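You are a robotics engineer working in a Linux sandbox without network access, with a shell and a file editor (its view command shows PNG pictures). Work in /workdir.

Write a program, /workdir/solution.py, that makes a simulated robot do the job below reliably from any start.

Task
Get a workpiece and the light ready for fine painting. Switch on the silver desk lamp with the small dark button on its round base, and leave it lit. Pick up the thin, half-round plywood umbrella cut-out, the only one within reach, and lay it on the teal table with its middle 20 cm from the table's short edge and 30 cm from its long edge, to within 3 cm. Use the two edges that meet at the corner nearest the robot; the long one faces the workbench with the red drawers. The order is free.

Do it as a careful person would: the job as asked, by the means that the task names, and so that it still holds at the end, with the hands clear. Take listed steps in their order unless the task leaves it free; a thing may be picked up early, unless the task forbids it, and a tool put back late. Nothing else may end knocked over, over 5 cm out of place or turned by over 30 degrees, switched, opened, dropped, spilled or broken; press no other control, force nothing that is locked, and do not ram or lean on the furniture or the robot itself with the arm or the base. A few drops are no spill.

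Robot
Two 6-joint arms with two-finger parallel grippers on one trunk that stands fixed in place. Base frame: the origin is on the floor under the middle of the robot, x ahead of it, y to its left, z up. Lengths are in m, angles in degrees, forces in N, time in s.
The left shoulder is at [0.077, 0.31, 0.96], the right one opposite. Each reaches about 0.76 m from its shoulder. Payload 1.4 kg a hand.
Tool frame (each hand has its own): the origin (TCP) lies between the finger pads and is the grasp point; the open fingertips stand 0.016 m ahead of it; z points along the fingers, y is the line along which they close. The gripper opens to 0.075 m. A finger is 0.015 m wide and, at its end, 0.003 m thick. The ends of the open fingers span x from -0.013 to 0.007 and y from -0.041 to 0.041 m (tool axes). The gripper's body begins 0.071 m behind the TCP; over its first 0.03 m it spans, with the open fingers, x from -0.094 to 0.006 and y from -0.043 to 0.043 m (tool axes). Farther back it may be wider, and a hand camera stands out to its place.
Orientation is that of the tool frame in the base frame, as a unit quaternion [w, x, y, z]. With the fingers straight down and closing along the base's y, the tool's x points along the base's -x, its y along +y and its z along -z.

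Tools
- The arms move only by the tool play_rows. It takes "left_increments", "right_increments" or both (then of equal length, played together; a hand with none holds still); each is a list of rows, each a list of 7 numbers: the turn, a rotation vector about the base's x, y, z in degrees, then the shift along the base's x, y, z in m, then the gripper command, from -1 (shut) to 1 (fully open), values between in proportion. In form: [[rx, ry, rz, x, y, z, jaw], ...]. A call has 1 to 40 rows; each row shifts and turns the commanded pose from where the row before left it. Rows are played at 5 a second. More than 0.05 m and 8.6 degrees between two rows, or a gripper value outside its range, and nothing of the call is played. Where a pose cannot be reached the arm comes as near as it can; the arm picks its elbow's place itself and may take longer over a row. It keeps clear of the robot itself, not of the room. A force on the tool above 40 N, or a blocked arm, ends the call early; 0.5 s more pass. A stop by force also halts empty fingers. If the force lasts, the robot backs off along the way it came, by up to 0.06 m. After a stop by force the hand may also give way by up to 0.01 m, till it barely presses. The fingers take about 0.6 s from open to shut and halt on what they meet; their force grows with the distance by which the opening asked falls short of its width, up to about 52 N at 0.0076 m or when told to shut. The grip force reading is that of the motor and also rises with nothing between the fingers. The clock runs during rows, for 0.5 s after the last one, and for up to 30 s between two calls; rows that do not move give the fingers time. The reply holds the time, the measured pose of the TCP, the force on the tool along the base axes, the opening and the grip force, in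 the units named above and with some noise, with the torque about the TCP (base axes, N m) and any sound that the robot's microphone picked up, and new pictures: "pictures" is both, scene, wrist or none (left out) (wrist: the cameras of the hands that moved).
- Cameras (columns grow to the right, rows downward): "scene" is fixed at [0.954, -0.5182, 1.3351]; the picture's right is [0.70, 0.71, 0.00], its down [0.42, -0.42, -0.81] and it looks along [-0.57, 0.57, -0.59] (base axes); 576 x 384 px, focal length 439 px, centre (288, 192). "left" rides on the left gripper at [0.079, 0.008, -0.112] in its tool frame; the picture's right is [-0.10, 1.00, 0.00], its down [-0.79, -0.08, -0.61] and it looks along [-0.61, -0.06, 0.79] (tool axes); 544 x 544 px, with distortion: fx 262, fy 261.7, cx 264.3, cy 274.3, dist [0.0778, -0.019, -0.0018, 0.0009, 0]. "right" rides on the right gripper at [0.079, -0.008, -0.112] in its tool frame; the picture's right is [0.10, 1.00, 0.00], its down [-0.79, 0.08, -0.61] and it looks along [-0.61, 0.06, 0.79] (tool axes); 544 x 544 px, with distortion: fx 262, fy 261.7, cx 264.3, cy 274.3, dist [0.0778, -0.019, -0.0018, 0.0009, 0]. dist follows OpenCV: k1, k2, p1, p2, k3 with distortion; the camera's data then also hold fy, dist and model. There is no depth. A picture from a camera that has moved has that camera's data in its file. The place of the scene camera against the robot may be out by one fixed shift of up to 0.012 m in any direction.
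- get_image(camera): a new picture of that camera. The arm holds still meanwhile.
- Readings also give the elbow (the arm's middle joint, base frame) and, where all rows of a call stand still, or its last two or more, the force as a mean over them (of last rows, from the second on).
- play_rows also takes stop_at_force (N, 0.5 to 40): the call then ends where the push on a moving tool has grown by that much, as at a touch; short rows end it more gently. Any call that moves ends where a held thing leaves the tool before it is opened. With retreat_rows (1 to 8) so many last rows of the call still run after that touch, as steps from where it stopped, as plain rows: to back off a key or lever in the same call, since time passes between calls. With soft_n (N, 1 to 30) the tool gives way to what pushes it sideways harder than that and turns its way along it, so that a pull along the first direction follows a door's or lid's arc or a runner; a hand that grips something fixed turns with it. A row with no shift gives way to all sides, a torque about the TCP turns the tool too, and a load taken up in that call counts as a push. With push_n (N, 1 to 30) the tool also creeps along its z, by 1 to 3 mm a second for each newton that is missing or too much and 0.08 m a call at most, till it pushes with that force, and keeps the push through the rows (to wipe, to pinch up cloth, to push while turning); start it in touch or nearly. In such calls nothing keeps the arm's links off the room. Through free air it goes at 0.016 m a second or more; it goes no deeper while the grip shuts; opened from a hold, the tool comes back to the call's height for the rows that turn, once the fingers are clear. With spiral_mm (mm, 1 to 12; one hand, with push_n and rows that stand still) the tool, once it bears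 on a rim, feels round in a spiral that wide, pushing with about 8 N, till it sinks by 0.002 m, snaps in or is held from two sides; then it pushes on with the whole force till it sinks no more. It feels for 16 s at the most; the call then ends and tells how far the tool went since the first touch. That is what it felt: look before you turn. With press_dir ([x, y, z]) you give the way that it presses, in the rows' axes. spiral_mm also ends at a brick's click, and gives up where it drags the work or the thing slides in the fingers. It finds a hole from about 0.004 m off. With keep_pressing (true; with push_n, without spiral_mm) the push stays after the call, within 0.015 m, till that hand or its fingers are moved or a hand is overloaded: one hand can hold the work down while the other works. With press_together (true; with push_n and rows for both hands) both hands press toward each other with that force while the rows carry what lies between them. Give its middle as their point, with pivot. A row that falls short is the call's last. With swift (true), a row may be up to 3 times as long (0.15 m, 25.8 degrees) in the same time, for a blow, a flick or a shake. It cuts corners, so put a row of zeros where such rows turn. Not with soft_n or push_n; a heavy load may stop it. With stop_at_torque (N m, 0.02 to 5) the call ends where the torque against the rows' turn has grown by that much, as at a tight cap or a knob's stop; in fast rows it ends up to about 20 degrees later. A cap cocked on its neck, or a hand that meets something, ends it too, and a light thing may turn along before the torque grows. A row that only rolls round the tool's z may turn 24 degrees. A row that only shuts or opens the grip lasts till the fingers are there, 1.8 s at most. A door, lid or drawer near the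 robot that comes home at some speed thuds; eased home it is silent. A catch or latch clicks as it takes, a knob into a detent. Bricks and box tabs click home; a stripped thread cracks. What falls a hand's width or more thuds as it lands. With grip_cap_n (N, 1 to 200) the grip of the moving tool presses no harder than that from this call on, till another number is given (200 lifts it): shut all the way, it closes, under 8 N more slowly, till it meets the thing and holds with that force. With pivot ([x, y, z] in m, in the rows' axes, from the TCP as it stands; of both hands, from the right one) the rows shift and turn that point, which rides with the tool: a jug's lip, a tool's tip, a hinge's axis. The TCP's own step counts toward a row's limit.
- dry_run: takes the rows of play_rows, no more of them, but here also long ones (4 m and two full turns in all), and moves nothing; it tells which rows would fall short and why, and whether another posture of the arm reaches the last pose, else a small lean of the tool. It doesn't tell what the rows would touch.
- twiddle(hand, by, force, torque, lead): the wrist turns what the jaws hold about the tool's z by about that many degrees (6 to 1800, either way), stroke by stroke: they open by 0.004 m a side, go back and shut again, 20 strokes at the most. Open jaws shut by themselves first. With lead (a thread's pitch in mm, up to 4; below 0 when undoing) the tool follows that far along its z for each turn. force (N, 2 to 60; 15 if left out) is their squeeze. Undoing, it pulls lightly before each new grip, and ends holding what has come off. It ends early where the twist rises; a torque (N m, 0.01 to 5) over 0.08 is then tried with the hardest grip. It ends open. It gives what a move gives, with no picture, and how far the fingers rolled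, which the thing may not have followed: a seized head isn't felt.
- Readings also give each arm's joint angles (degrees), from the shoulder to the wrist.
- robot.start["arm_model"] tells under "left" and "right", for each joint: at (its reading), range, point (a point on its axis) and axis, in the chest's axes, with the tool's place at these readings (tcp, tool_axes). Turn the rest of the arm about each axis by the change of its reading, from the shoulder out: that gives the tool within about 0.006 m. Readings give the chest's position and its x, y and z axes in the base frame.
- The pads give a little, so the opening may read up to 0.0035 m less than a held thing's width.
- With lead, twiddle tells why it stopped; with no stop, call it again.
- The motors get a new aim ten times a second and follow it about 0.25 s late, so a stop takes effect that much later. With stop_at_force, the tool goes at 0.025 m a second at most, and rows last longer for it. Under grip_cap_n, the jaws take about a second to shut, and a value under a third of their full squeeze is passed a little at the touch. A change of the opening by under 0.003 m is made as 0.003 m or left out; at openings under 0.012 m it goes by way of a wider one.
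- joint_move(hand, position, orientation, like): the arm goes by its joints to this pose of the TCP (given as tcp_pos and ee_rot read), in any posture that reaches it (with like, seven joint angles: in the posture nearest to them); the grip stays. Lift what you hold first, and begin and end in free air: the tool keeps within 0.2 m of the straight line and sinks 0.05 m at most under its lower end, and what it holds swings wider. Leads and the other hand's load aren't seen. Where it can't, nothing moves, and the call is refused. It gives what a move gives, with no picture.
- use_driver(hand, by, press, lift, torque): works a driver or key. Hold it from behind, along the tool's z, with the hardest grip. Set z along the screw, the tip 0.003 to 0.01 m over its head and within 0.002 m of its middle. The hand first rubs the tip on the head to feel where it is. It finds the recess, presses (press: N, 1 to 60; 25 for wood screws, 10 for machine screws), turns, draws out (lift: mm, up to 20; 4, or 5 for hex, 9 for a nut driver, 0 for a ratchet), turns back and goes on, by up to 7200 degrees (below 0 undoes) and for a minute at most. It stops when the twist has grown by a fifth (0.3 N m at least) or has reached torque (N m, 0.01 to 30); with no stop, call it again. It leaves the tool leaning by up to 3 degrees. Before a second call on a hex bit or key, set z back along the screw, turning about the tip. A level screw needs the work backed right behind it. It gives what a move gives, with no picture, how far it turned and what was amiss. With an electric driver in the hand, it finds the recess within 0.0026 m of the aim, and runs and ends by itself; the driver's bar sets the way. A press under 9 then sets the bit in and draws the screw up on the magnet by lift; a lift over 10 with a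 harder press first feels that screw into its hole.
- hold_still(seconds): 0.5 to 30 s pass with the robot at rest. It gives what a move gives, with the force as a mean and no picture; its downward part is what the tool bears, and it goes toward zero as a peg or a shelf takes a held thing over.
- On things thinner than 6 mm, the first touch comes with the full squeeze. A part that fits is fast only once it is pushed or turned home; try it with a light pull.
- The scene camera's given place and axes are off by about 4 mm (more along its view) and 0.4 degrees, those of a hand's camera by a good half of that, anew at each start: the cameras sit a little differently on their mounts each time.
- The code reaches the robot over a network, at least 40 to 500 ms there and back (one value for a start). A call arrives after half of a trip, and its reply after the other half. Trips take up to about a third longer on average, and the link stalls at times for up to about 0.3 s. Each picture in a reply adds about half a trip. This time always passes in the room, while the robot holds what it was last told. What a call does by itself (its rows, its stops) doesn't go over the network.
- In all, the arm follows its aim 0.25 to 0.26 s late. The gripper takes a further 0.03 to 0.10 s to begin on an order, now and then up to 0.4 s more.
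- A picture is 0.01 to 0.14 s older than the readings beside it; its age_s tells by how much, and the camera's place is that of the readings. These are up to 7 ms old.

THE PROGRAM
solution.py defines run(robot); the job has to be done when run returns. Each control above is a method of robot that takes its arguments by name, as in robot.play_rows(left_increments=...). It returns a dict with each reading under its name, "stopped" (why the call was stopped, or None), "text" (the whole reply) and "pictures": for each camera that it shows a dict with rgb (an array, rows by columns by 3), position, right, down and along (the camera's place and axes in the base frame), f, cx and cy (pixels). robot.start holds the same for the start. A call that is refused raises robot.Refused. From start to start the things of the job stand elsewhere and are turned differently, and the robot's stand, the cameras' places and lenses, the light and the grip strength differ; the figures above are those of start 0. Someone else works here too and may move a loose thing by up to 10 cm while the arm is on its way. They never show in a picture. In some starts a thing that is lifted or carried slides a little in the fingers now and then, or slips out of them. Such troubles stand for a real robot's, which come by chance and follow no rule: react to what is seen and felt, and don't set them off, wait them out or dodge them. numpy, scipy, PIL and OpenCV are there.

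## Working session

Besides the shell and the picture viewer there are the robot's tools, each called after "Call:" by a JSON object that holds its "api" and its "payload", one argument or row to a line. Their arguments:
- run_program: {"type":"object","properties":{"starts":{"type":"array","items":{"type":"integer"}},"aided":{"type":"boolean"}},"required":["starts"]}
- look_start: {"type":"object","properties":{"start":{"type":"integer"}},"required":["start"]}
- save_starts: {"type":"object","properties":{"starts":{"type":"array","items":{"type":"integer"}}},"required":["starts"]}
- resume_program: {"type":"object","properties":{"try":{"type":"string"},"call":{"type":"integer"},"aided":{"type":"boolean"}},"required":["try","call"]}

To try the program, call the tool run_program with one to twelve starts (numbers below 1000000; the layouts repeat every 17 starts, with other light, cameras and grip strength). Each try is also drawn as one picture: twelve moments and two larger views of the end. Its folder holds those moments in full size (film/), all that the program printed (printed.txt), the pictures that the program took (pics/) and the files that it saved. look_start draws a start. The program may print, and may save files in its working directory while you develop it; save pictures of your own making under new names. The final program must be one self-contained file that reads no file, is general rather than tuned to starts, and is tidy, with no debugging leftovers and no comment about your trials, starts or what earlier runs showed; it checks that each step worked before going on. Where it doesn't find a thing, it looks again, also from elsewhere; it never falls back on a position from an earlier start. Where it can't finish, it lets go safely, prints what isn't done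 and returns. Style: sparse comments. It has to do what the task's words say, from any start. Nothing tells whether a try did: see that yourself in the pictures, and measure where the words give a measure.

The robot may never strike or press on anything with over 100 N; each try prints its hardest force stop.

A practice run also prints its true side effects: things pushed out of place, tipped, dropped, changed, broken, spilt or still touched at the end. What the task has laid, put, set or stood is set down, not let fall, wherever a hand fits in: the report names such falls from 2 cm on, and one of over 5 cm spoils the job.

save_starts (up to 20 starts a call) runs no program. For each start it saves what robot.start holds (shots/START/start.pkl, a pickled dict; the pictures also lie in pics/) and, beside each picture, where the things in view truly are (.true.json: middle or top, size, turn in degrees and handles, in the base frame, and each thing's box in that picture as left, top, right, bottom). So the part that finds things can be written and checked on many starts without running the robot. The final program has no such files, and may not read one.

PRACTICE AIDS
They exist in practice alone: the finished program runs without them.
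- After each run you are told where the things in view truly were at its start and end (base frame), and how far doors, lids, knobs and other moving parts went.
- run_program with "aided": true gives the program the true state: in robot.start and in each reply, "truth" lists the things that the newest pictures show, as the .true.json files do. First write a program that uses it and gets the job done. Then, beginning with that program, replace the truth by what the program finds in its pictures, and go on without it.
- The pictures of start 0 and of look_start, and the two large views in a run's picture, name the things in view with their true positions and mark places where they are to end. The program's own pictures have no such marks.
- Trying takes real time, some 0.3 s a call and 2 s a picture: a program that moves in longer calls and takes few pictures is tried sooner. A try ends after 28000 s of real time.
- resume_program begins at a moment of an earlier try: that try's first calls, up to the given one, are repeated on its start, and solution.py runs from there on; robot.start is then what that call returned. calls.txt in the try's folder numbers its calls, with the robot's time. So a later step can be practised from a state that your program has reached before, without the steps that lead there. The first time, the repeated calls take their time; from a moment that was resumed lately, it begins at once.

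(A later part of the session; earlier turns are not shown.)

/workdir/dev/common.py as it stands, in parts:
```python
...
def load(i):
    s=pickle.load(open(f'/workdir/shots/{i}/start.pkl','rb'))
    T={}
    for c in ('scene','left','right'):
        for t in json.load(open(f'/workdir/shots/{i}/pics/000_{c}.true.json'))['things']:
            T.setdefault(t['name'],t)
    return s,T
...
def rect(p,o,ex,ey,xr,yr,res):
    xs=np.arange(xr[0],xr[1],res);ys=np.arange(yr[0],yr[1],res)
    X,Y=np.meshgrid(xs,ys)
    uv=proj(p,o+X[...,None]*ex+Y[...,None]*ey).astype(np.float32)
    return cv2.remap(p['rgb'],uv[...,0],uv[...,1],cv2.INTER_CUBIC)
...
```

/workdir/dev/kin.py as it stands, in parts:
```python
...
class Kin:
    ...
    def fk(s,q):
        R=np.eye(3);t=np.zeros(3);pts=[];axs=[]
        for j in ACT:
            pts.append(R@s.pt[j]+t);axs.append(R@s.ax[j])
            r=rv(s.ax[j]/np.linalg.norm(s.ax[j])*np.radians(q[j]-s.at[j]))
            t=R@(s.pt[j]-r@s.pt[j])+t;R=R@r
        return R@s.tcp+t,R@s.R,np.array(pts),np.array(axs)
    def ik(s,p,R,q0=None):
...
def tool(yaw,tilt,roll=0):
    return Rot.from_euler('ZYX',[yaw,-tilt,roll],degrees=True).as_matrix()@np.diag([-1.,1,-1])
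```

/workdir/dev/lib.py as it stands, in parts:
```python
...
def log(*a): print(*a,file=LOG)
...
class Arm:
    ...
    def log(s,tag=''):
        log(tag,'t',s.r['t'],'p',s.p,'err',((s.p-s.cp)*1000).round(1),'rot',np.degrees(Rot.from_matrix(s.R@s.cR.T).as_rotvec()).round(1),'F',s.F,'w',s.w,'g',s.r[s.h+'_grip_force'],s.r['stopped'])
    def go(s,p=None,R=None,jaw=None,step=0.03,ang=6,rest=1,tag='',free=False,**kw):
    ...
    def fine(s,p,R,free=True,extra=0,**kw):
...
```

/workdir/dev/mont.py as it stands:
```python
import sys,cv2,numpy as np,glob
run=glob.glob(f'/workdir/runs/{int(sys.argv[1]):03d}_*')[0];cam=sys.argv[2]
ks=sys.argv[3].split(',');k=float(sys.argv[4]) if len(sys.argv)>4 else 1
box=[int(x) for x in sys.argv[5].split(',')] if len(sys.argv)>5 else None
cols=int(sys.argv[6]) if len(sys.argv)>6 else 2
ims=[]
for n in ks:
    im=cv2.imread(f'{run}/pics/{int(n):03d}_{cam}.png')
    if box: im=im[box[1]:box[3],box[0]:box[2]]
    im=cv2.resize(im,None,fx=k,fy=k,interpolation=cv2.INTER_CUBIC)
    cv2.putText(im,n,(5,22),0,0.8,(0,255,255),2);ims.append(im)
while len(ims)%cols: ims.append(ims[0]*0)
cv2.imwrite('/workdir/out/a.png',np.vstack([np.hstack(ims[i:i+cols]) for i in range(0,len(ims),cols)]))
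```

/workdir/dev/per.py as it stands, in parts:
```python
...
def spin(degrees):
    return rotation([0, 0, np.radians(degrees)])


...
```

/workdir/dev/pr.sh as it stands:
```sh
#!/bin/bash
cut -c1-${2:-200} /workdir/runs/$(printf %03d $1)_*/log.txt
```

```bash
cd /workdir; dev/pr.sh 15 190 | grep -v fine | sed -e 's/err.*F \[/F [/'
```

```text
   UMB 0.0726 0.464 0.001 45.0 0
 t 3.0 p [ 0.3595 -0.2411  0.9294] F [4.  1.1 0.2] w 0.0 g 37.2 None
 t 5.8 p [ 0.6291 -0.2289  0.8212] F [-7.   0.5  0.8] w 0.0 g 37.9 None
   FIT 0.93 E [ 1.4 -2.   2.1] off [ 2.3  0.5 -4.2]
   UMB 0.0726 0.464 0.001 45.0 0
 t 7.0 p [ 0.6444 -0.2141  0.7853] F [-7.5 -0.5  0. ] w 0.0 g 37.5 None
   FIT 0.79 E [ 1.7 -1.8  1.9] off [ 2.3  3.1 -3.6]
   UMB 0.0726 0.464 0.001 45.0 0
 t 9.1 p [ 0.6538 -0.2125  0.7719] F [-1.9  0.   5. ] w 0.0 g 37.7 None
   FIT 0.74 E [ 1.6 -2.   2. ] off [ 2.1  2.5 -4.2]
   UMB 0.0804 0.4689 0.001 45.0 0
 t 11.1 p [ 0.6396 -0.2286  0.7706] F [ 6.5 -0.1  3.2] w 0.0 g 37.2 None
   UMB 0.0627 0.4682 0.001 45.0 0
 t 12.3 p [ 0.6281 -0.24    0.7706] F [7.  1.3 2.9] w 0.0 g 37.8 None
   UMB 0.0464 0.4675 0.001 45.0 0
 t 13.3 p [ 0.628  -0.2399  0.7705] F [6.  0.1 2.6] w 0.0 g 37.5 None
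   UMB 0.0464 0.4675 0.001 45.0 0
 t 15.6 p [ 0.6269 -0.2398  0.8092] F [-7.7 -0.3 -0.4] w 0.0 g 37.6 None
   FIT 0.97 E [ 2.1 -1.7  1.5] off [ 1.6  3.1 -4. ]
   UMB 0.0351 0.4619 0.001 44.0 0
 t 17.7 p [ 0.5735 -0.2881  0.8057] F [ 4.5 -0.1 -2.8] w 0.0744 g 0.2 None
   FIT 0.86 E [ 0.4 -3.6  2.4] off [ 3.1  1.1 -4.8]
   UMB 0.0287 0.4626 0.001 46.0 0
 t 19.2 p [ 0.5463 -0.3113  0.7939] F [0.8 0.9 0.4] w 0.0744 g 0.0 None
 t 20.4 p [ 0.5497 -0.3065  0.7638] F [-2.3 -0.4  3.2] w 0.0744 g 0.0 None
   UMB 0.0287 0.4626 0.001 46.0 0
 t 22.4 p [ 0.5893 -0.2673  0.7659] F [-3.9  0.4  3.4] w 0.0744 g 0.1 None
   UMB 0.0287 0.4626 0.001 46.0 0
closed t 25.0 p [ 0.5876 -0.2657  0.7971] F [ 3.5 -0.7 -4.3] w 0.0021 g 51.6 None
   UMB 0.0323 0.4619 0.026 46.0 15
 t 26.8 p [ 0.6054 -0.2447  0.8236] F [-1.3 -0.7 -2.9] w 0.0021 g 51.6 None
   UMB 0.0591 0.459 0.052 46.0 15
 t 30.7 p [ 0.59   -0.0319  0.8392] F [-4.6 -0.9 -1. ] w 0.0021 g 51.5 None
   UMB 0.1999 0.2999 0.062 46.0 19
 t 32.7 p [ 0.5927 -0.0341  0.8096] F [-3.4 -0.7  2.4] w 0.0021 g 51.8 None
   UMB 0.2006 0.3021 0.032 45.0 19
 t 34.1 p [ 0.5967 -0.0304  0.8125] F [-4.8 -0.6 -0.8] w 0.0203 g 0.2 None
   UMB 0.2027 0.3042 0.027 45.0 25
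 t 35.6 p [ 0.5993 -0.0277  0.8061] F [ 0.1 -1.3 -2.9] w 0.0403 g 0.5 None
   UMB 0.2048 0.3049 0.021 45.0 19
 t 37.2 p [ 0.6023 -0.0262  0.8002] F [-0.3 -1.2 -0.5] w 0.0603 g 0.0 None
   UMB 0.2069 0.3056 0.015 46.0 13
 t 38.4 p [ 0.5949 -0.0337  0.7904] F [ 1.1  1.1 -1.8] w 0.0603 g 0.1 None
   UMB 0.2055 0.3042 0.009 45.0 8
 t 40.1 p [ 0.5774 -0.052   0.7923] F [ 4.3  1.9 -2.2] w 0.0603 g 0.1 None
   UMB 0.2062 0.3063 0.001 46.0 0
 t 41.5 p [ 0.5597 -0.0722  0.8563] F [ 3.3  1.1 -1.3] w 0.0603 g 0.0 None
   FIT 0.95 E [ 1.  -2.   2.1] off [ 4.5  0.3 -4.9]
   UMB 0.2062 0.3063 0.001 46.0 0
```

View /workdir/runs/015_start0/film.png

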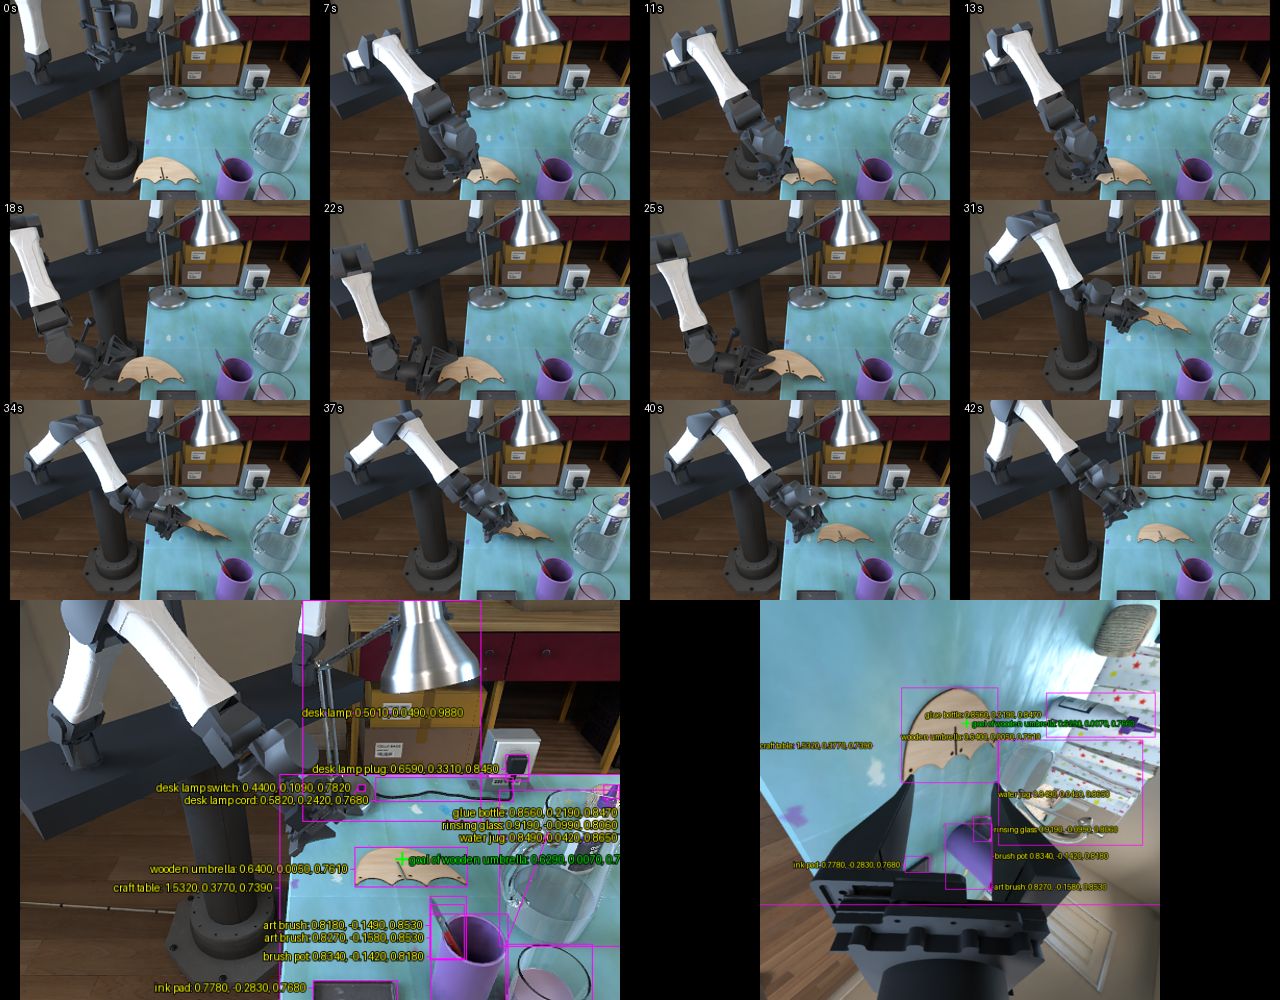

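```bash
cd /workdir; cp solution.py dev/exp_face.py; cat > /workdir/solution.py <<'E'
import sys,os
sys.path.insert(0,'/workdir/dev')
from lib import *
from per import *
from common import U,W
Z=np.array([0,0,1.])
def run(robot):
    a=Arm(robot,'left');a.verbose=True
    b=np.array(a.truth['desk lamp switch']['handles'][0])
    def sw(): log('   SW',a.truth.get('desk lamp switch',{}).get('now'),{k:v for k,v in a.r.items() if 'sound' in k}, 'tip',((a.p+a.R@[0,0,0.016]-b)*1000).round(1))
    R=tool(-25,5,20)
    log(R)
    out=spin(60)[:,0]
    T=lambda d:b+np.array(d)-R@[0,0,0.016]
    a.go(T(0.07*out+0.13*Z),R,jaw=-1,pictures='both');sw()
    a.fine(T(0.03*out+0.07*Z),R,pictures='both');sw()
    a.fine(T(0.035*Z),R,pictures='both');sw()
    a.fine(T(0.015*Z),R,pictures='both');sw()
    a.fine(T(0.005*Z),R,pictures='both');sw()
    for i in range(7):
        a.go(a.cp-0.006*Z,step=0.003,pictures='both');sw()
    a.go(a.cp+0.08*Z,step=0.015,pictures='both');sw()
    a.go(T(0.07*out+0.13*Z),R,jaw=-1,pictures='both');sw()
E
```

```text
(no output)
```

Call:
{"api": "run_program", "payload": {
  "starts": [2],
  "aided": true
}}

```text
start 2: the program ran to its end; ended at 20 s after 14 calls; force stops 0; side effects: none; picture: runs/016_start2/film.png
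truly, at the start (base frame, m): desk lamp switch middle [0.333, 0.143, 0.782], slid to -0.0 (shut 0.0, open 0.002); wooden umbrella middle [0.563, -0.134, 0.761], turned 45.0 degrees; craft table middle [1.426, 0.413, 0.739], turned 45.0 degrees; desk lamp middle [0.395, 0.085, 0.988], turned 80.0 degrees; desk lamp cord middle [0.475, 0.277, 0.768]; desk lamp plug middle [0.553, 0.366, 0.845], turned 45.0 degrees; art brush middle [0.712, -0.114, 0.853], turned 44.0 degrees; art brush middle [0.721, -0.123, 0.853], turned 46.0 degrees; ink pad middle [0.672, -0.248, 0.768], turned 45.0 degrees; brush pot middle [0.728, -0.106, 0.818], turned 45.0 degrees; water jug middle [0.742, 0.078, 0.865], turned -115.0 degrees; glue bottle middle [0.75, 0.254, 0.847], turned 55.0 degrees
truly, at the end (base frame, m): desk lamp switch middle [0.35, 0.14, 0.782], slid to -0.0 (shut 0.0, open 0.002); wooden umbrella middle [0.563, -0.134, 0.761], turned 45.0 degrees; craft table middle [1.426, 0.413, 0.739], turned 45.0 degrees; desk lamp middle [0.403, 0.073, 0.988], turned 72.0 degrees; desk lamp cord middle [0.484, 0.275, 0.768]; desk lamp plug middle [0.553, 0.366, 0.845], turned 45.0 degrees; art brush middle [0.712, -0.114, 0.853], turned 44.0 degrees; art brush middle [0.721, -0.123, 0.853], turned 46.0 degrees; ink pad middle [0.672, -0.248, 0.768], turned 45.0 degrees; brush pot middle [0.728, -0.106, 0.818], turned 45.0 degrees; glue bottle middle [0.75, 0.254, 0.847], turned 55.0 degrees; water jug middle [0.742, 0.078, 0.865], turned -115.0 degrees; ball of twine middle [0.728, 0.417, 0.795], turned 45.0 degrees
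truly, parts that move: desk lamp switch slides from 0 (shut) to 2 (open) mm: -0 at the start, -0 to -0 on the way, -0 at the end
```

```bash
cd /workdir; dev/pr.sh 16 190 | grep -v fine | sed -e 's/p \[.*err/err/'; ls runs/016*/pics | head -60 | tr '\n' ' '
```

```text
[[-0.9029  0.3701  0.2188]
 [ 0.421   0.8642  0.2754]
 [-0.0872  0.3407 -0.9361]]
 t 2.0 err [ 0.  -1.2 -2.7] rot [-0.2  0.6  0.7] F [ 4.6 -1.8  0.6] w 0.0 g 39.5 None
   SW -0.0 {} tip [ 34.8  59.4 127.3]
 t 3.3 err [29.6 15.9 50.9] rot [-3.1 -4.7  1.8] F [0.5 0.4 0.8] w 0.0 g 39.9 stopped in row 4 (left hand): the arm was blocked (forearm on something outside); the c
   TEXT ['the left forearm leant on something, up to 29 N', 'stops so far: 1', 'stopped in row 4 (left hand): the arm was blocked (forearm on something outside); the commanded pose is now th
   SW -0.0 {} tip [ 43.5  43.  115.6]
 t 4.3 err [ 83.8  44.1 125.1] rot [-6.3 -8.6  3.8] F [ 0.   1.3 -0.3] w 0.0 g 39.5 stopped in row 2 (left hand): the arm was blocked (forearm on something outside);
   TEXT ['the left forearm leant on something, up to 43 N', 'hardest press of base, trunk or arm so far: 41 N', 'stops so far: 2', 'stopped in row 2 (left hand): the arm was blocked (forearm
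   SW -0.0 {} tip [ 43.6  42.9 115.5]
 t 5.6 err [152.5  39.  203.8] rot [-11.1 -11.    6.1] F [ 4.4 -2.8  0.1] w 0.0 g 40.2 stopped in row 2 (left hand): the arm was blocked (forearm on something outsid
   TEXT ['the left forearm leant on something, up to 45 N', 'hardest press of base, trunk or arm so far: 43 N', 'stops so far: 3', 'stopped in row 2 (left hand): the arm was blocked (forearm
   SW -0.0 {} tip [ 43.9  44.2 115.6]
 t 6.9 err [222.5  -7.1 264.7] rot [-17.  -11.7   8.3] F [ 3.9 -3.8  0.4] w 0.0 g 40.3 stopped in row 2 (left hand): the arm was blocked (forearm on something outsid
   TEXT ['the left forearm leant on something, up to 39 N', 'hardest press of base, trunk or arm so far: 43 N', 'stops so far: 4', 'stopped in row 2 (left hand): the arm was blocked (forearm
   SW -0.0 {} tip [ 44.2  44.7 115.7]
 t 8.4 err [ 3.4 -1.5  4.9] rot [-0.4 -0.9 -0.2] F [ 2.6 -1.8  3.9] w 0.0 g 39.8 None
   TEXT ['the left forearm leant on something, up to 34 N', 'hardest press of base, trunk or arm so far: 43 N', 'stops so far: 4']
   SW -0.0 {} tip [ 47.9  43.1 114.6]
 t 9.8 err [ 6.5 -3.3  9.9] rot [-0.9 -1.7 -0.1] F [ 2.  -1.2  4. ] w 0.0 g 40.6 None
   TEXT ['the left forearm leant on something, up to 17 N', 'hardest press of base, trunk or arm so far: 43 N', 'stops so far: 4']
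   SW -0.0 {} tip [ 51.2  41.2 113.6]
 t 11.3 err [ 6.7 -3.3 16.6] rot [-0.9 -1.8 -0.3] F [-0.2 -0.7 -0.2] w 0.0 g 40.4 stopped in row 4 (left hand): the arm was blocked (forearm on something outside); t
   TEXT ['the left forearm leant on something, up to 53 N', 'hardest press of base, trunk or arm so far: 49 N', 'stops so far: 5', 'stopped in row 4 (left hand): the arm was blocked (forearm
   SW -0.0 {} tip [ 51.4  41.2 114.4]
 t 12.8 err [ 0.3 -0.1  5.6] rot [-0.1  0.   0.1] F [ 1.1 -1.9  4. ] w 0.0 g 40.0 None
   TEXT ['the left forearm leant on something, up to 36 N', 'hardest press of base, trunk or arm so far: 49 N', 'stops so far: 5']
   SW -0.0 {} tip [ 51.7  41.1 113.9]
 t 14.0 err [-1.1 -0.7 12.2] rot [ 0.2  0.2 -0.1] F [ 0.5  0.9 -0.7] w 0.0 g 40.9 stopped in row 3 (left hand): the arm was blocked (forearm on something outside); t
   TEXT ['the left forearm leant on something, up to 47 N', 'hardest press of base, trunk or arm so far: 49 N', 'stops so far: 6', 'stopped in row 3 (left hand): the arm was blocked (forearm
   SW -0.0 {} tip [ 50.3  40.5 114.5]
 t 15.5 err [ 1.2 -0.8  5.5] rot [-0.3 -0.4 -0.1] F [ 2.3 -0.8  3.2] w 0.0 g 40.2 None
   TEXT ['the left forearm leant on something, up to 20 N', 'hardest press of base, trunk or arm so far: 49 N', 'stops so far: 6']
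   SW -0.0 {} tip [ 51.6  39.6 114.1]
 t 16.8 err [ 0.1  0.1 11.6] rot [0. 0. 0.] F [ 0.2  0.6 -1. ] w 0.0 g 40.1 stopped in row 4 (left hand): the arm was blocked (forearm on something outside); the com
   TEXT ['the left forearm leant on something, up to 45 N', 'hardest press of base, trunk or arm so far: 49 N', 'stops so far: 7', 'stopped in row 4 (left hand): the arm was blocked (forearm
   SW -0.0 {} tip [ 50.4  40.6 114.1]
 t 18.9 err [ -1.6   6.4 -10.1] rot [1.  2.2 0.8] F [-0.1  2.2 -3.4] w 0.0 g 39.9 None
   TEXT ['the left forearm leant on something, up to 6 N', 'hardest press of base, trunk or arm so far: 49 N', 'stops so far: 7']
   SW -0.0 {} tip [ 48.1  47.3 183.9]
 t 20.4 err [ 2.9 -3.8  4.9] rot [-0.6 -1.1  0.1] F [-0.2  0.1  1.9] w 0.0 g 40.4 None
   TEXT ['hardest press of base, trunk or arm so far: 49 N', 'stops so far: 7']
   SW -0.0 {} tip [ 38.2  56.7 134.9]
000_left.json 000_left.png 000_right.json 000_right.png 000_scene.json 000_scene.png 001_left.json 001_left.png 001_scene.json 001_scene.png 002_left.json 002_left.png 002_scene.json 002_scene.png 003_left.json 003_left.png 003_scene.json 003_scene.png 004_left.json 004_left.png 004_scene.json 004_scene.png 005_left.json 005_left.png 005_scene.json 005_scene.png 006_left.json 006_left.png 006_scene.json 006_scene.png 007_left.json 007_left.png 007_scene.json 007_scene.png 008_left.json 008_left.png 008_scene.json 008_scene.png 009_left.json 009_left.png 009_scene.json 009_scene.png 010_left.json 010_left.png 010_scene.json 010_scene.png 011_left.json 011_left.png 011_scene.json 011_scene.png 012_left.json 012_left.png 012_scene.json 012_scene.png 013_left.json 013_left.png 013_scene.json 013_scene.png 014_left.json 014_left.png 
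```

View /workdir/runs/016_start2/film.png

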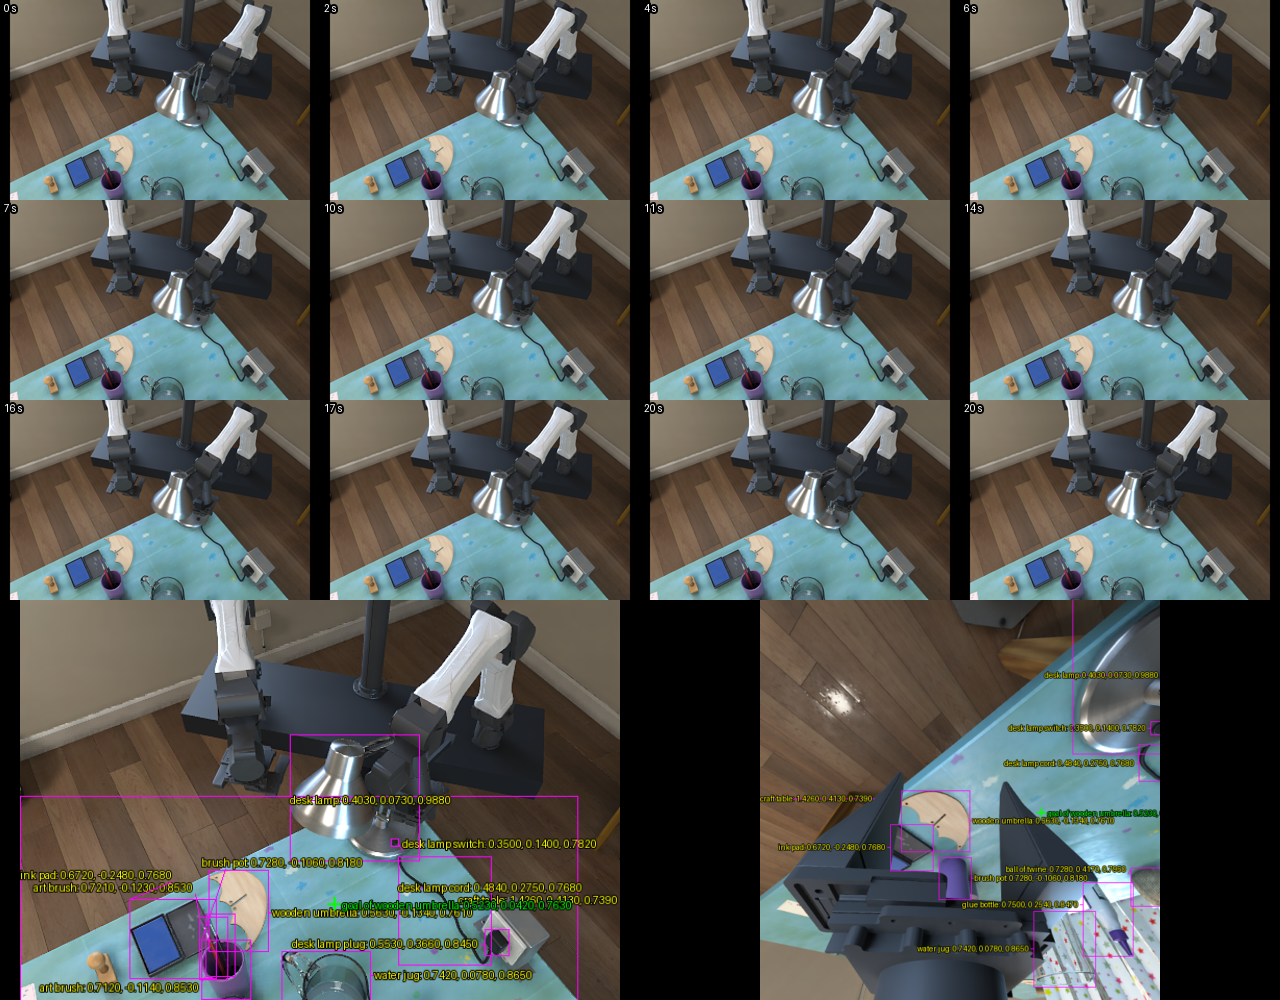

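```bash
cd /workdir/dev; grep -m1 -A0 "stopped in row 4" ../runs/016*/log.txt | cut -c150-700; cat > lampv.py <<'E'
from common import *
from per import spin
ims=[]
for i in (0,6,8,3):
    s,T=load(i);p=s['pictures']['scene'];L=T['desk lamp'];b=np.array(T['desk lamp switch']['handles'][0])
    f=spin(L['yaw']-90)[:,0];o=np.array(L['centre'])-0.102*f;o[2]=0.76
    print(i,L,((b-o)@spin(L['yaw']-90)).round(4))
    im=rect(p,o,f,np.array([0,0,-1.]),(-0.15,0.35),(-0.5,0.03),0.001)[:,:,::-1].copy()
    for k in range(0,500,50):
        cv2.line(im,(k,0),(k,529),(0,255,255) if k==150 else (0,120,0),1)
        cv2.line(im,(0,k+50),(499,k+50),(0,120,0),1)
    ims.append(im)
cv2.imwrite('../out/a.png',np.vstack([np.hstack(ims[:2]),np.hstack(ims[2:])]))
E
python3 lampv.py
```

```text
ked (forearm on something outside); the commanded pose is now the measured one
0 {'name': 'desk lamp', 'centre': [0.501, 0.049, 0.988], 'size': [0.17, 0.374, 0.456], 'yaw': 79.0, 'tilt': 0, 'foot_top_z': [0.76, 1.216], 'box': [264, 0, 442, 212]} [0.0307 0.0473 0.025 ]
6 {'name': 'desk lamp', 'centre': [0.395, 0.085, 0.988], 'size': [0.17, 0.374, 0.456], 'yaw': 80.0, 'tilt': 0, 'foot_top_z': [0.76, 1.216], 'box': [261, 0, 435, 214]} [0.0309 0.0464 0.025 ]
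8 {'name': 'desk lamp', 'centre': [0.395, 0.085, 0.988], 'size': [0.17, 0.374, 0.456], 'yaw': 80.0, 'tilt': 0, 'foot_top_z': [0.76, 1.216], 'box': [255, 86, 393, 211]} [0.0309 0.0464 0.025 ]
3 {'name': 'desk lamp', 'centre': [0.431, 0.05, 0.988], 'size': [0.17, 0.374, 0.456], 'yaw': 80.0, 'tilt': 0, 'foot_top_z': [0.76, 1.216], 'box': [286, 54, 395, 237]} [0.0299 0.0462 0.025 ]
```

View /workdir/out/a.png

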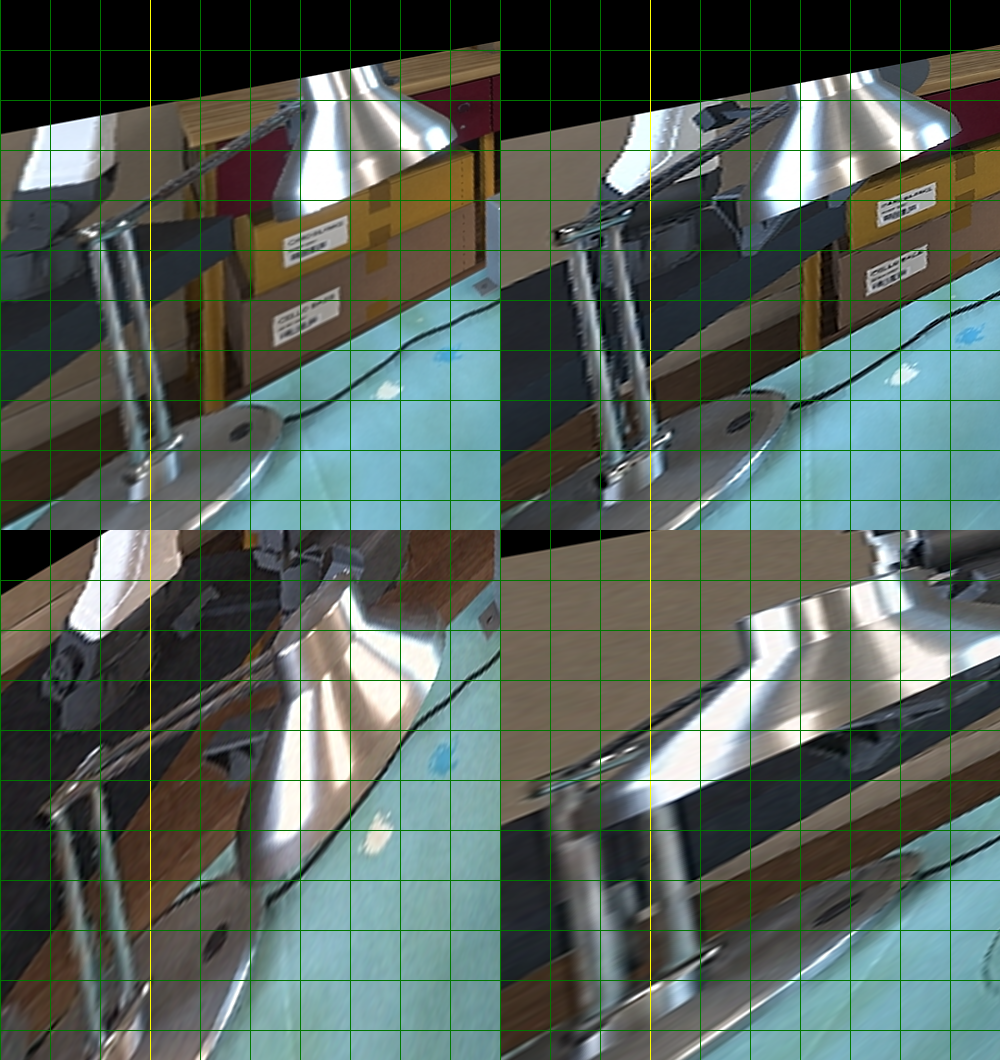

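```bash
cd /workdir/dev; cat > clear.py <<'E'
from common import *
from kin import *
from per import spin
def seg(a,b,r,n=14): return [(*(np.array(a)+(np.array(b)-np.array(a))*t),r) for t in np.linspace(0,1,n)]
def lamp(o,yaw):
    S=seg((0,0,0.04),(-0.045,0,0.27),0.018,24)+seg((-0.045,0,0.27),(0.19,0,0.42),0.018,24)+seg((0.215,0,0.39),(0.215,0,0.44),0.033,4)
    for a in np.linspace(0,2*np.pi,24,endpoint=False):
        S+=seg((0.215+0.07*np.cos(a),0.07*np.sin(a),0.32),(0.215+0.03*np.cos(a),0.03*np.sin(a),0.40),0.005,4)
    S=np.array(S);S[:,:3]=S[:,:3]@spin(yaw).T+o;return S
def others(c):
    P=lambda u,w,z:c+u*U+w*W+[0,0,z]
    return {'pot':np.array(seg(P(0.239,0.547,0.02),P(0.239,0.547,0.1),0.04,5)),
            'brush':np.array(seg(P(0.24,0.545,0.01),P(0.2,0.53,0.184),0.012,8)),
            'jug':np.array(seg(P(0.38,0.428,0.03),P(0.38,0.428,0.18),0.07,6)+seg(P(0.30,0.40,0.06),P(0.29,0.39,0.17),0.012,6)),
            'socket':np.array(seg(P(0.45,0.06,0.04),P(0.45,0.06,0.09),0.06,3))}
def arm(k,q):
    p,R,pts,ax=k.fk(q)
    t=lambda v:p+R@np.array(v)
    A={'upper':seg(pts[1],pts[2],0.045),'fore':seg(pts[2],pts[3],0.042),'wrist':seg(pts[3],pts[4],0.05,5)+seg(t((-0.044,0,-0.165)),t((-0.044,0,-0.11)),0.036,4),
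       'cam':seg(t((0.079,0,-0.112)),t((0.09,0,-0.13)),0.02,2)+seg(t((0.08,0,-0.13)),t((-0.02,0,-0.13)),0.012,6),
       'body':[(*t((x,y,z)),0.008) for x in np.linspace(-0.086,-0.002,6) for y in (-0.035,0,0.035) for z in (-0.079,-0.095)]}
    return {n:np.array(v) for n,v in A.items()}
def gap(A,S):
    return {n:round(float((np.linalg.norm(a[:,None,:3]-S[None,:,:3],axis=2)-a[:,None,3]-S[None,:,3]).min()),3) for n,a in A.items()}
def lamp_of(T):
    L=T['desk lamp'];o=np.array(L['centre'])-0.102*spin(L['yaw']-90)[:,0];o[2]=0.76
    return lamp(o,L['yaw']-90)
if __name__=='__main__':
    for i in range(17):
        s,T=load(i);k=Kin(s,'left');g=gap(arm(k,k.at),lamp_of(T));k2=Kin(s,'right');g2=gap(arm(k2,k2.at),lamp_of(T))
        print(i,min(g,key=g.get),min(g.values()),'| R',min(g2,key=g2.get),min(g2.values()))
    D=[load(i) for i in (0,1,3,2,10)]
    for yaw in (-60,-40,-20):
      for tilt in (0,15,30):
        for roll in (-10,-20,-30):
          out=[]
          for s,T in D:
            k=Kin(s,'left');R=tool(yaw,tilt,roll);b=np.array(T['desk lamp switch']['handles'][0]);m=(9,)
            for h in (0,0.06):
                q,e=k.ik(b+[0,0,h]-R@[0,0,0.016],R);g=gap(arm(k,q),lamp_of(T))
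                m=min(m,(min(g.values()) if e<1e-4 else -1,min(g,key=g.get)))
            out.append('%.3f %-5s'%m)
          print(yaw,tilt,roll,'tilt %.0f'%np.degrees(np.arccos(-R[2,2])),*out)
E
python3 clear.py
```

```text
0 upper 0.299 | R wrist 0.129
1 wrist 0.005 | R wrist 0.122
2 wrist 0.021 | R wrist 0.088
3 wrist 0.024 | R wrist 0.089
4 wrist 0.012 | R wrist 0.143
5 wrist 0.035 | R wrist 0.112
6 wrist 0.011 | R wrist 0.106
7 wrist 0.153 | R wrist 0.141
8 wrist 0.021 | R wrist 0.092
9 wrist 0.116 | R wrist 0.07
10 body 0.237 | R wrist 0.12
11 wrist 0.112 | R wrist 0.106
12 wrist 0.03 | R wrist 0.137
13 wrist -0.008 | R wrist 0.147
14 body 0.165 | R wrist 0.116
15 wrist 0.046 | R wrist 0.087
16 wrist 0.003 | R wrist 0.109
-60 0 -10 tilt 10 -0.031 wrist -0.033 wrist -0.034 wrist -0.033 wrist -0.035 wrist
-60 0 -20 tilt 20 -1.000 wrist -0.023 wrist -0.022 wrist -0.023 wrist -0.020 wrist
-60 0 -30 tilt 30 -1.000 wrist -1.000 wrist -0.032 wrist -0.033 wrist -0.030 wrist
-60 15 -10 tilt 18 0.003 wrist 0.001 wrist 0.001 wrist 0.001 wrist 0.001 wrist
-60 15 -20 tilt 25 0.022 wrist 0.020 wrist 0.020 wrist 0.020 wrist 0.021 wrist
-60 15 -30 tilt 33 0.017 wrist 0.015 wrist 0.016 wrist 0.015 wrist 0.018 wrist
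-60 30 -10 tilt 31 0.025 body  0.024 body  0.024 body  0.024 body  0.024 body 
-60 30 -20 tilt 36 0.042 body  0.041 body  0.041 body  0.042 body  0.041 body 
-60 30 -30 tilt 41 0.059 body  0.058 body  0.058 body  0.059 body  0.058 body 
-40 0 -10 tilt 10 -0.013 wrist -0.015 wrist -0.016 wrist -0.015 wrist -0.015 wrist
-40 0 -20 tilt 20 0.003 wrist 0.002 wrist 0.002 wrist 0.001 wrist 0.002 wrist
-40 0 -30 tilt 30 -1.000 wrist 0.008 wrist 0.009 wrist 0.008 wrist 0.010 wrist
-40 15 -10 tilt 18 0.009 wrist 0.008 wrist 0.007 wrist 0.008 wrist 0.006 wrist
-40 15 -20 tilt 25 0.036 wrist 0.034 wrist 0.034 wrist 0.034 wrist 0.035 wrist
-40 15 -30 tilt 33 0.053 wrist 0.051 wrist 0.051 wrist 0.050 wrist 0.049 wrist
-40 30 -10 tilt 31 0.021 body  0.020 body  0.020 body  0.020 body  0.020 body 
-40 30 -20 tilt 36 0.038 body  0.037 body  0.037 body  0.038 body  0.037 body 
-40 30 -30 tilt 41 0.056 body  0.055 body  0.055 body  0.055 body  0.055 body 
-20 0 -10 tilt 10 0.004 wrist 0.002 wrist 0.003 wrist 0.003 wrist 0.004 wrist
-20 0 -20 tilt 20 0.029 wrist 0.027 wrist 0.027 wrist 0.027 wrist 0.026 wrist
-20 0 -30 tilt 30 0.050 wrist 0.048 wrist 0.048 wrist 0.047 wrist 0.048 wrist
-20 15 -10 tilt 18 0.010 wrist 0.009 wrist 0.008 wrist 0.009 wrist 0.006 wrist
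-20 15 -20 tilt 25 0.029 body  0.029 body  0.029 body  0.029 body  0.029 body 
-20 15 -30 tilt 33 0.047 body  0.046 body  0.046 body  0.046 body  0.046 body 
-20 30 -10 tilt 31 0.010 body  0.010 body  0.010 body  0.010 body  0.005 wrist
-20 30 -20 tilt 36 0.028 body  0.027 body  0.027 body  0.027 body  0.027 body 
-20 30 -30 tilt 41 0.045 body  0.045 body  0.045 body  0.045 body  0.045 body 
```

```bash
cd /workdir/dev; cat > cl2.py <<'E'
from clear import *
D=[load(i) for i in (0,1,2,10)]
res=[]
for lean in (20,26,32):
  for d in (50,70,90,110):
    for yaw in (-40,-20,0,20,40,60):
        R=rv(np.radians(lean)*spin(d+90)[:,0])@tool(yaw,0)
        out=[];js=[]
        for s,T in D:
            k=Kin(s,'left');b=np.array(T['desk lamp switch']['handles'][0]);m=(9,)
            for h in (0,0.05):
                q,e=k.ik(b+[0,0,h]-R@[0,0,0.016],R);g=gap(arm(k,q),lamp_of(T))
                m=min(m,(min(g.values()) if e<1e-4 and q[4]<84 else -1,min(g,key=g.get)))
            out.append(m);js.append(q)
        res.append((lean,min(out),d,yaw,js[0].round(),js[2].round()))
for lean in (20,26,32):
    for r in sorted([r for r in res if r[0]==lean],reverse=True,key=lambda r:r[1])[:6]: print(*r)
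E
python3 cl2.py
```

```text
20 (0.041, 'body') 90 0 [17. 42.  0. 80. 52. 71. 18.] [ 17.  19.   0. 115.  39.  71.  18.]
20 (0.04, 'cam') 70 0 [17. 49.  0. 67. 64. 70. 16.] [ 16.  26.   0. 107.  48.  70.  16.]
20 (0.032, 'body') 90 -20 [19. 41.  0. 79. 53. 71. -0.] [ 19.  19.   0. 115.  40.  71.   0.]
20 (0.03, 'wrist') 70 -20 [18. 49.  0. 66. 65. 70. -2.] [ 19.  25.   0. 107.  49.  70.  -1.]
20 (0.03, 'body') 110 0 [18. 35.  0. 90. 42. 74. 20.] [ 18.  13.   0. 122.  32.  74.  20.]
20 (0.022, 'body') 110 -20 [20. 35.  0. 89. 43. 75.  2.] [ 21.  13.   0. 122.  32.  75.   3.]
26 (0.053, 'cam') 70 0 [15. 51.  0. 67. 65. 64. 14.] [ 14.  27.   0. 107.  49.  64.  13.]
26 (0.047, 'body') 90 0 [15. 41.  0. 83. 49. 65. 16.] [ 14.  19.   0. 118.  37.  65.  15.]
26 (0.042, 'wrist') 70 -20 [16. 50.  0. 66. 65. 64. -4.] [ 16.  27.   0. 107.  49.  64.  -5.]
26 (0.039, 'body') 90 -20 [16. 40.  0. 83. 49. 65. -2.] [ 16.  18.   0. 117.  37.  65.  -2.]
26 (0.037, 'body') 90 -40 [ 18.  39.   0.  84.  49.  65. -20.] [ 18.  17.   0. 118.  37.  65. -20.]
26 (0.035, 'wrist') 70 -40 [ 18.  49.   0.  67.  65.  64. -22.] [ 18.  25.   0. 107.  49.  64. -22.]
32 (0.065, 'body') 70 0 [13. 53.  0. 66. 66. 58. 11.] [ 11.  29.   0. 107.  49.  58.  10.]
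32 (0.054, 'wrist') 70 -20 [14. 52.  0. 65. 66. 58. -7.] [ 13.  28.   0. 106.  50.  58.  -8.]
32 (0.054, 'body') 90 0 [13. 41.  0. 86. 46. 59. 15.] [ 11.  20.   0. 120.  34.  59.  13.]
32 (0.047, 'body') 90 -20 [14. 40.  0. 85. 46. 59. -3.] [ 13.  18.   0. 119.  34.  59.  -5.]
32 (0.046, 'wrist') 70 -40 [ 16.  50.   0.  67.  66.  58. -25.] [ 15.  26.   0. 107.  50.  58. -26.]
32 (0.045, 'body') 90 -40 [ 16.  38.   0.  87.  45.  59. -21.] [ 15.  16.   0. 120.  34.  59. -22.]
```

```bash
cd /workdir; python3 - <<'E'
s=open('solution.py').read()
s=s.replace("R=tool(-25,5,20)","R=tool(0,4,-24)").replace("    log(R)\n","").replace("spin(60)","spin(80)")
s=s.replace("    a.go(T(0.07*out+0.13*Z),R,jaw=-1,pictures='both');sw()\n    a.fine(T(0.03","    a.go(a.p+0.05*out,jaw=-1)\n    a.go(T(0.07*out+0.11*Z),R,jaw=-1,pictures='both');sw()\n    a.fine(T(0.03")
s=s.replace("round(1))\n","round(1));assert not a.r['stopped']\n")
open('solution.py','w').write(s)
E
```

```text
(no output)
```

Call:
{"api": "run_program", "payload": {
  "starts": [2],
  "aided": true
}}

```text
start 2: the program ran to its end; ended at 22 s after 15 calls; force stops 0; side effects: none; picture: runs/017_start2/film.png
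truly, at the start (base frame, m): desk lamp switch middle [0.333, 0.143, 0.782], slid to -0.0 (shut 0.0, open 0.002); wooden umbrella middle [0.563, -0.134, 0.761], turned 45.0 degrees; craft table middle [1.426, 0.413, 0.739], turned 45.0 degrees; desk lamp middle [0.395, 0.085, 0.988], turned 80.0 degrees; desk lamp cord middle [0.475, 0.277, 0.768]; desk lamp plug middle [0.553, 0.366, 0.845], turned 45.0 degrees; art brush middle [0.712, -0.114, 0.853], turned 44.0 degrees; art brush middle [0.721, -0.123, 0.853], turned 46.0 degrees; ink pad middle [0.672, -0.248, 0.768], turned 45.0 degrees; brush pot middle [0.728, -0.106, 0.818], turned 45.0 degrees; water jug middle [0.742, 0.078, 0.865], turned -115.0 degrees; glue bottle middle [0.75, 0.254, 0.847], turned 55.0 degrees
truly, at the end (base frame, m): desk lamp switch middle [0.333, 0.143, 0.782], slid to -0.0 (shut 0.0, open 0.002); wooden umbrella middle [0.563, -0.134, 0.761], turned 45.0 degrees; craft table middle [1.426, 0.413, 0.739], turned 45.0 degrees; desk lamp middle [0.395, 0.085, 0.988], turned 80.0 degrees; desk lamp cord middle [0.475, 0.277, 0.768]; desk lamp plug middle [0.553, 0.366, 0.845], turned 45.0 degrees; art brush middle [0.712, -0.114, 0.853], turned 44.0 degrees; art brush middle [0.721, -0.123, 0.853], turned 46.0 degrees; ink pad middle [0.672, -0.248, 0.768], turned 45.0 degrees; brush pot middle [0.728, -0.106, 0.818], turned 45.0 degrees; glue bottle middle [0.75, 0.254, 0.847], turned 55.0 degrees; water jug middle [0.742, 0.078, 0.865], turned -115.0 degrees
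truly, parts that move: desk lamp switch slides from 0 (shut) to 2 (open) mm: -0 at the start, -0 to 2 on the way, -0 at the end
```

```bash
cd /workdir; dev/pr.sh 17 190 | grep -v fine | sed -e 's/p \[.*err/err/'; python3 dev/mont.py 17 left 1,3,5,9,13,14 1 0,0,544,544 3
```

```text
 t 1.2 err [-0.4  0.1 -3.8] rot [0.3 0.3 0.3] F [ 5.3 -0.9  1.8] w 0.0 g 39.5 None
 t 3.0 err [-0.  -1.  -2.1] rot [ 0.4  0.2 -0. ] F [ 3.9 -0.4  1. ] w 0.0 g 40.2 None
   SW -0.0 {} tip [ 12.1  68.  107.9]
 t 4.5 err [2.8 0.4 4. ] rot [-0.5 -0.6 -0.3] F [0.  0.6 2.6] w 0.0 g 39.6 None
   SW -0.0 {} tip [ 5.9 30.7 68.8]
 t 5.7 err [ 2.1 -2.1  3.5] rot [-0.4 -0.5 -0. ] F [1.1 1.5 0.9] w 0.0 g 40.2 None
   SW -0.0 {} tip [-1.7 -2.  33.4]
 t 6.8 err [-0.2 -2.   1.3] rot [ 0.4 -0.2  0.1] F [-1.3 -0.4  1.4] w 0.0 g 40.1 None
   SW -0.0 {} tip [-2.7 -0.2 13. ]
 t 7.9 err [ 1.8 -1.9  2. ] rot [ 0.2 -0.6  0.3] F [ 0.  -1.2  2. ] w 0.0 g 40.6 None
   SW -0.0 {} tip [0.9 0.4 4.8]
 t 9.4 err [ 2.3 -1.4  2.5] rot [ 0.2 -0.4  0.2] F [-0.7 -0.8  2.2] w 0.0 g 40.3 None
   SW -0.0 {} tip [ 1.4  0.9 -0.7]
 t 10.8 err [ 2.4 -1.3  5.6] rot [ 0.2 -0.3  0.2] F [ 0.7 -0.6  3.2] w 0.0 g 40.3 None
   TEXT ['heard: click']
   SW 0.0019 {} tip [ 1.4  1.  -3.6]
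 t 12.5 err [ 1.7 -1.9 10.6] rot [-0.4 -0.3  0.3] F [-0.2  1.4  8.7] w 0.0 g 40.5 None
   SW 0.002 {} tip [ 0.7  0.2 -4.5]
 t 14.0 err [ 1.6 -2.4 16. ] rot [-1.  -0.   0.5] F [-0.8  3.3 12.4] w 0.0 g 40.3 None
   SW 0.002 {} tip [ 0.6 -0.4 -5. ]
 t 15.5 err [ 1.7 -2.2 21.2] rot [-1.8  0.3  0.7] F [-0.1  4.5 15.6] w 0.0 g 40.2 None
   SW 0.002 {} tip [ 0.6 -0.4 -5.7]
 t 17.0 err [ 1.7 -1.8 26.2] rot [-2.3  0.6  1. ] F [-2.7  6.2 19.9] w 0.0 g 39.9 None
   SW 0.002 {} tip [ 0.6 -0.2 -6.7]
 t 18.4 err [ 1.4 -1.5 31.5] rot [-3.1  1.1  1.3] F [-4.   9.4 24. ] w 0.0 g 40.3 None
   SW 0.002 {} tip [ 0.2 -0.1 -7.3]
 t 20.5 err [-3.4 -0.7 -4. ] rot [-0.3  0.8  0.2] F [ 0.9  0.6 -2.1] w 0.0 g 40.6 None
   SW -0.0 {} tip [-4.7  1.4 36.9]
 t 22.2 err [-1.1  1.3 -7.7] rot [0.4 0.8 0.3] F [-0.4 -0.9 -2.5] w 0.0 g 39.8 None
   SW -0.0 {} tip [ 10.9  70.3 122.3][ WARN:0@0.010] global loadsave.cpp:275 findDecoder imread_('/workdir/runs/017_start2/pics/001_left.png'): can't open/read file: check file path/integrity
Traceback (most recent call last):
  File "/workdir/dev/mont.py", line 9, in <module>
    if box: im=im[box[1]:box[3],box[0]:box[2]]
               ~~^^^^^^^^^^^^^^^^^^^^^^^^^^^^^
TypeError: 'NoneType' object is not subscriptable
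```

View /workdir/out/a.png

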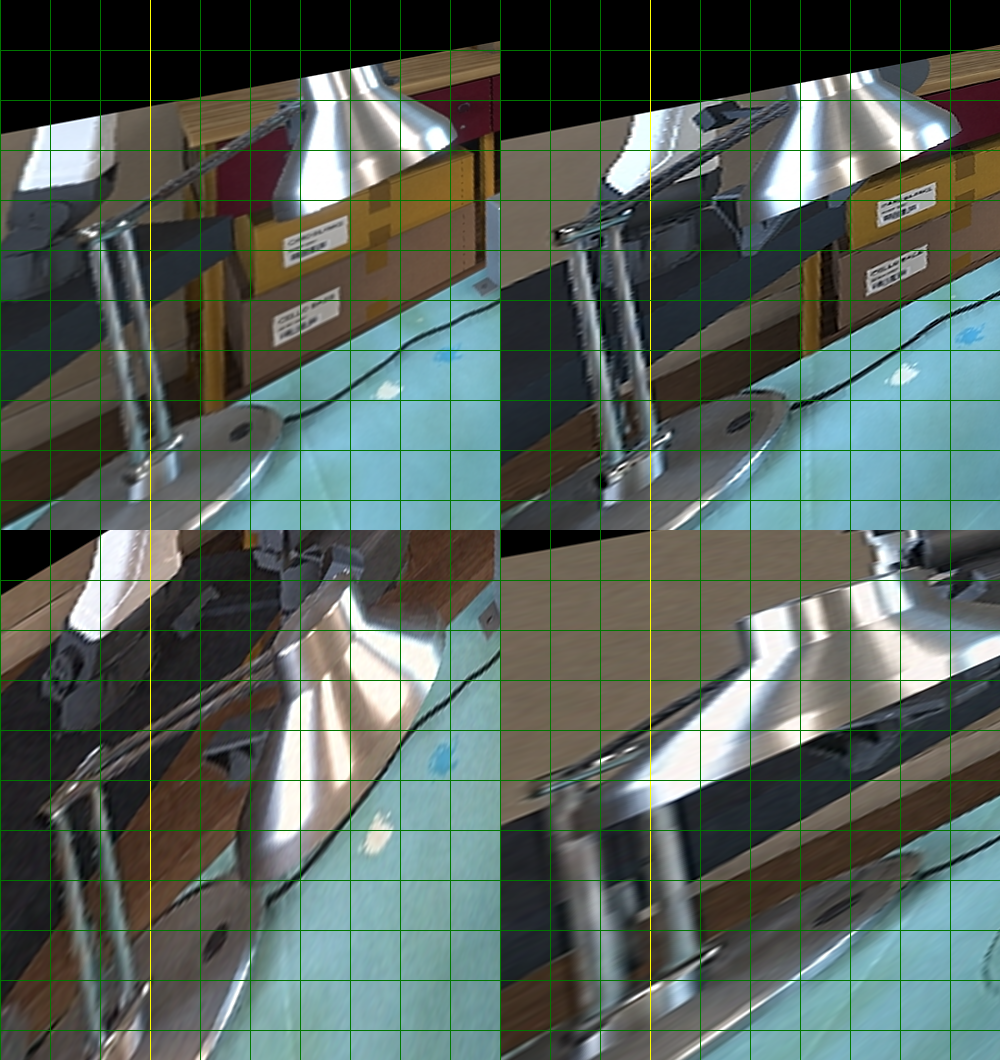

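```bash
cd /workdir; python3 dev/mont.py 17 left 2,4,6,8,14,15 0.9 0,0,544,544 3; cp out/a.png out/b.png; python3 dev/mont.py 17 scene 2,15 1 0,0,576,384 2; python3 - <<'E'
import cv2,numpy as np
a=cv2.imread('/workdir/out/a.png');b=cv2.imread('/workdir/out/b.png')
a=np.pad(a,((0,0),(0,b.shape[1]-a.shape[1]),(0,0)));cv2.imwrite('/workdir/out/a.png',np.vstack([b,a]))
E
```

```text
(no output)
```

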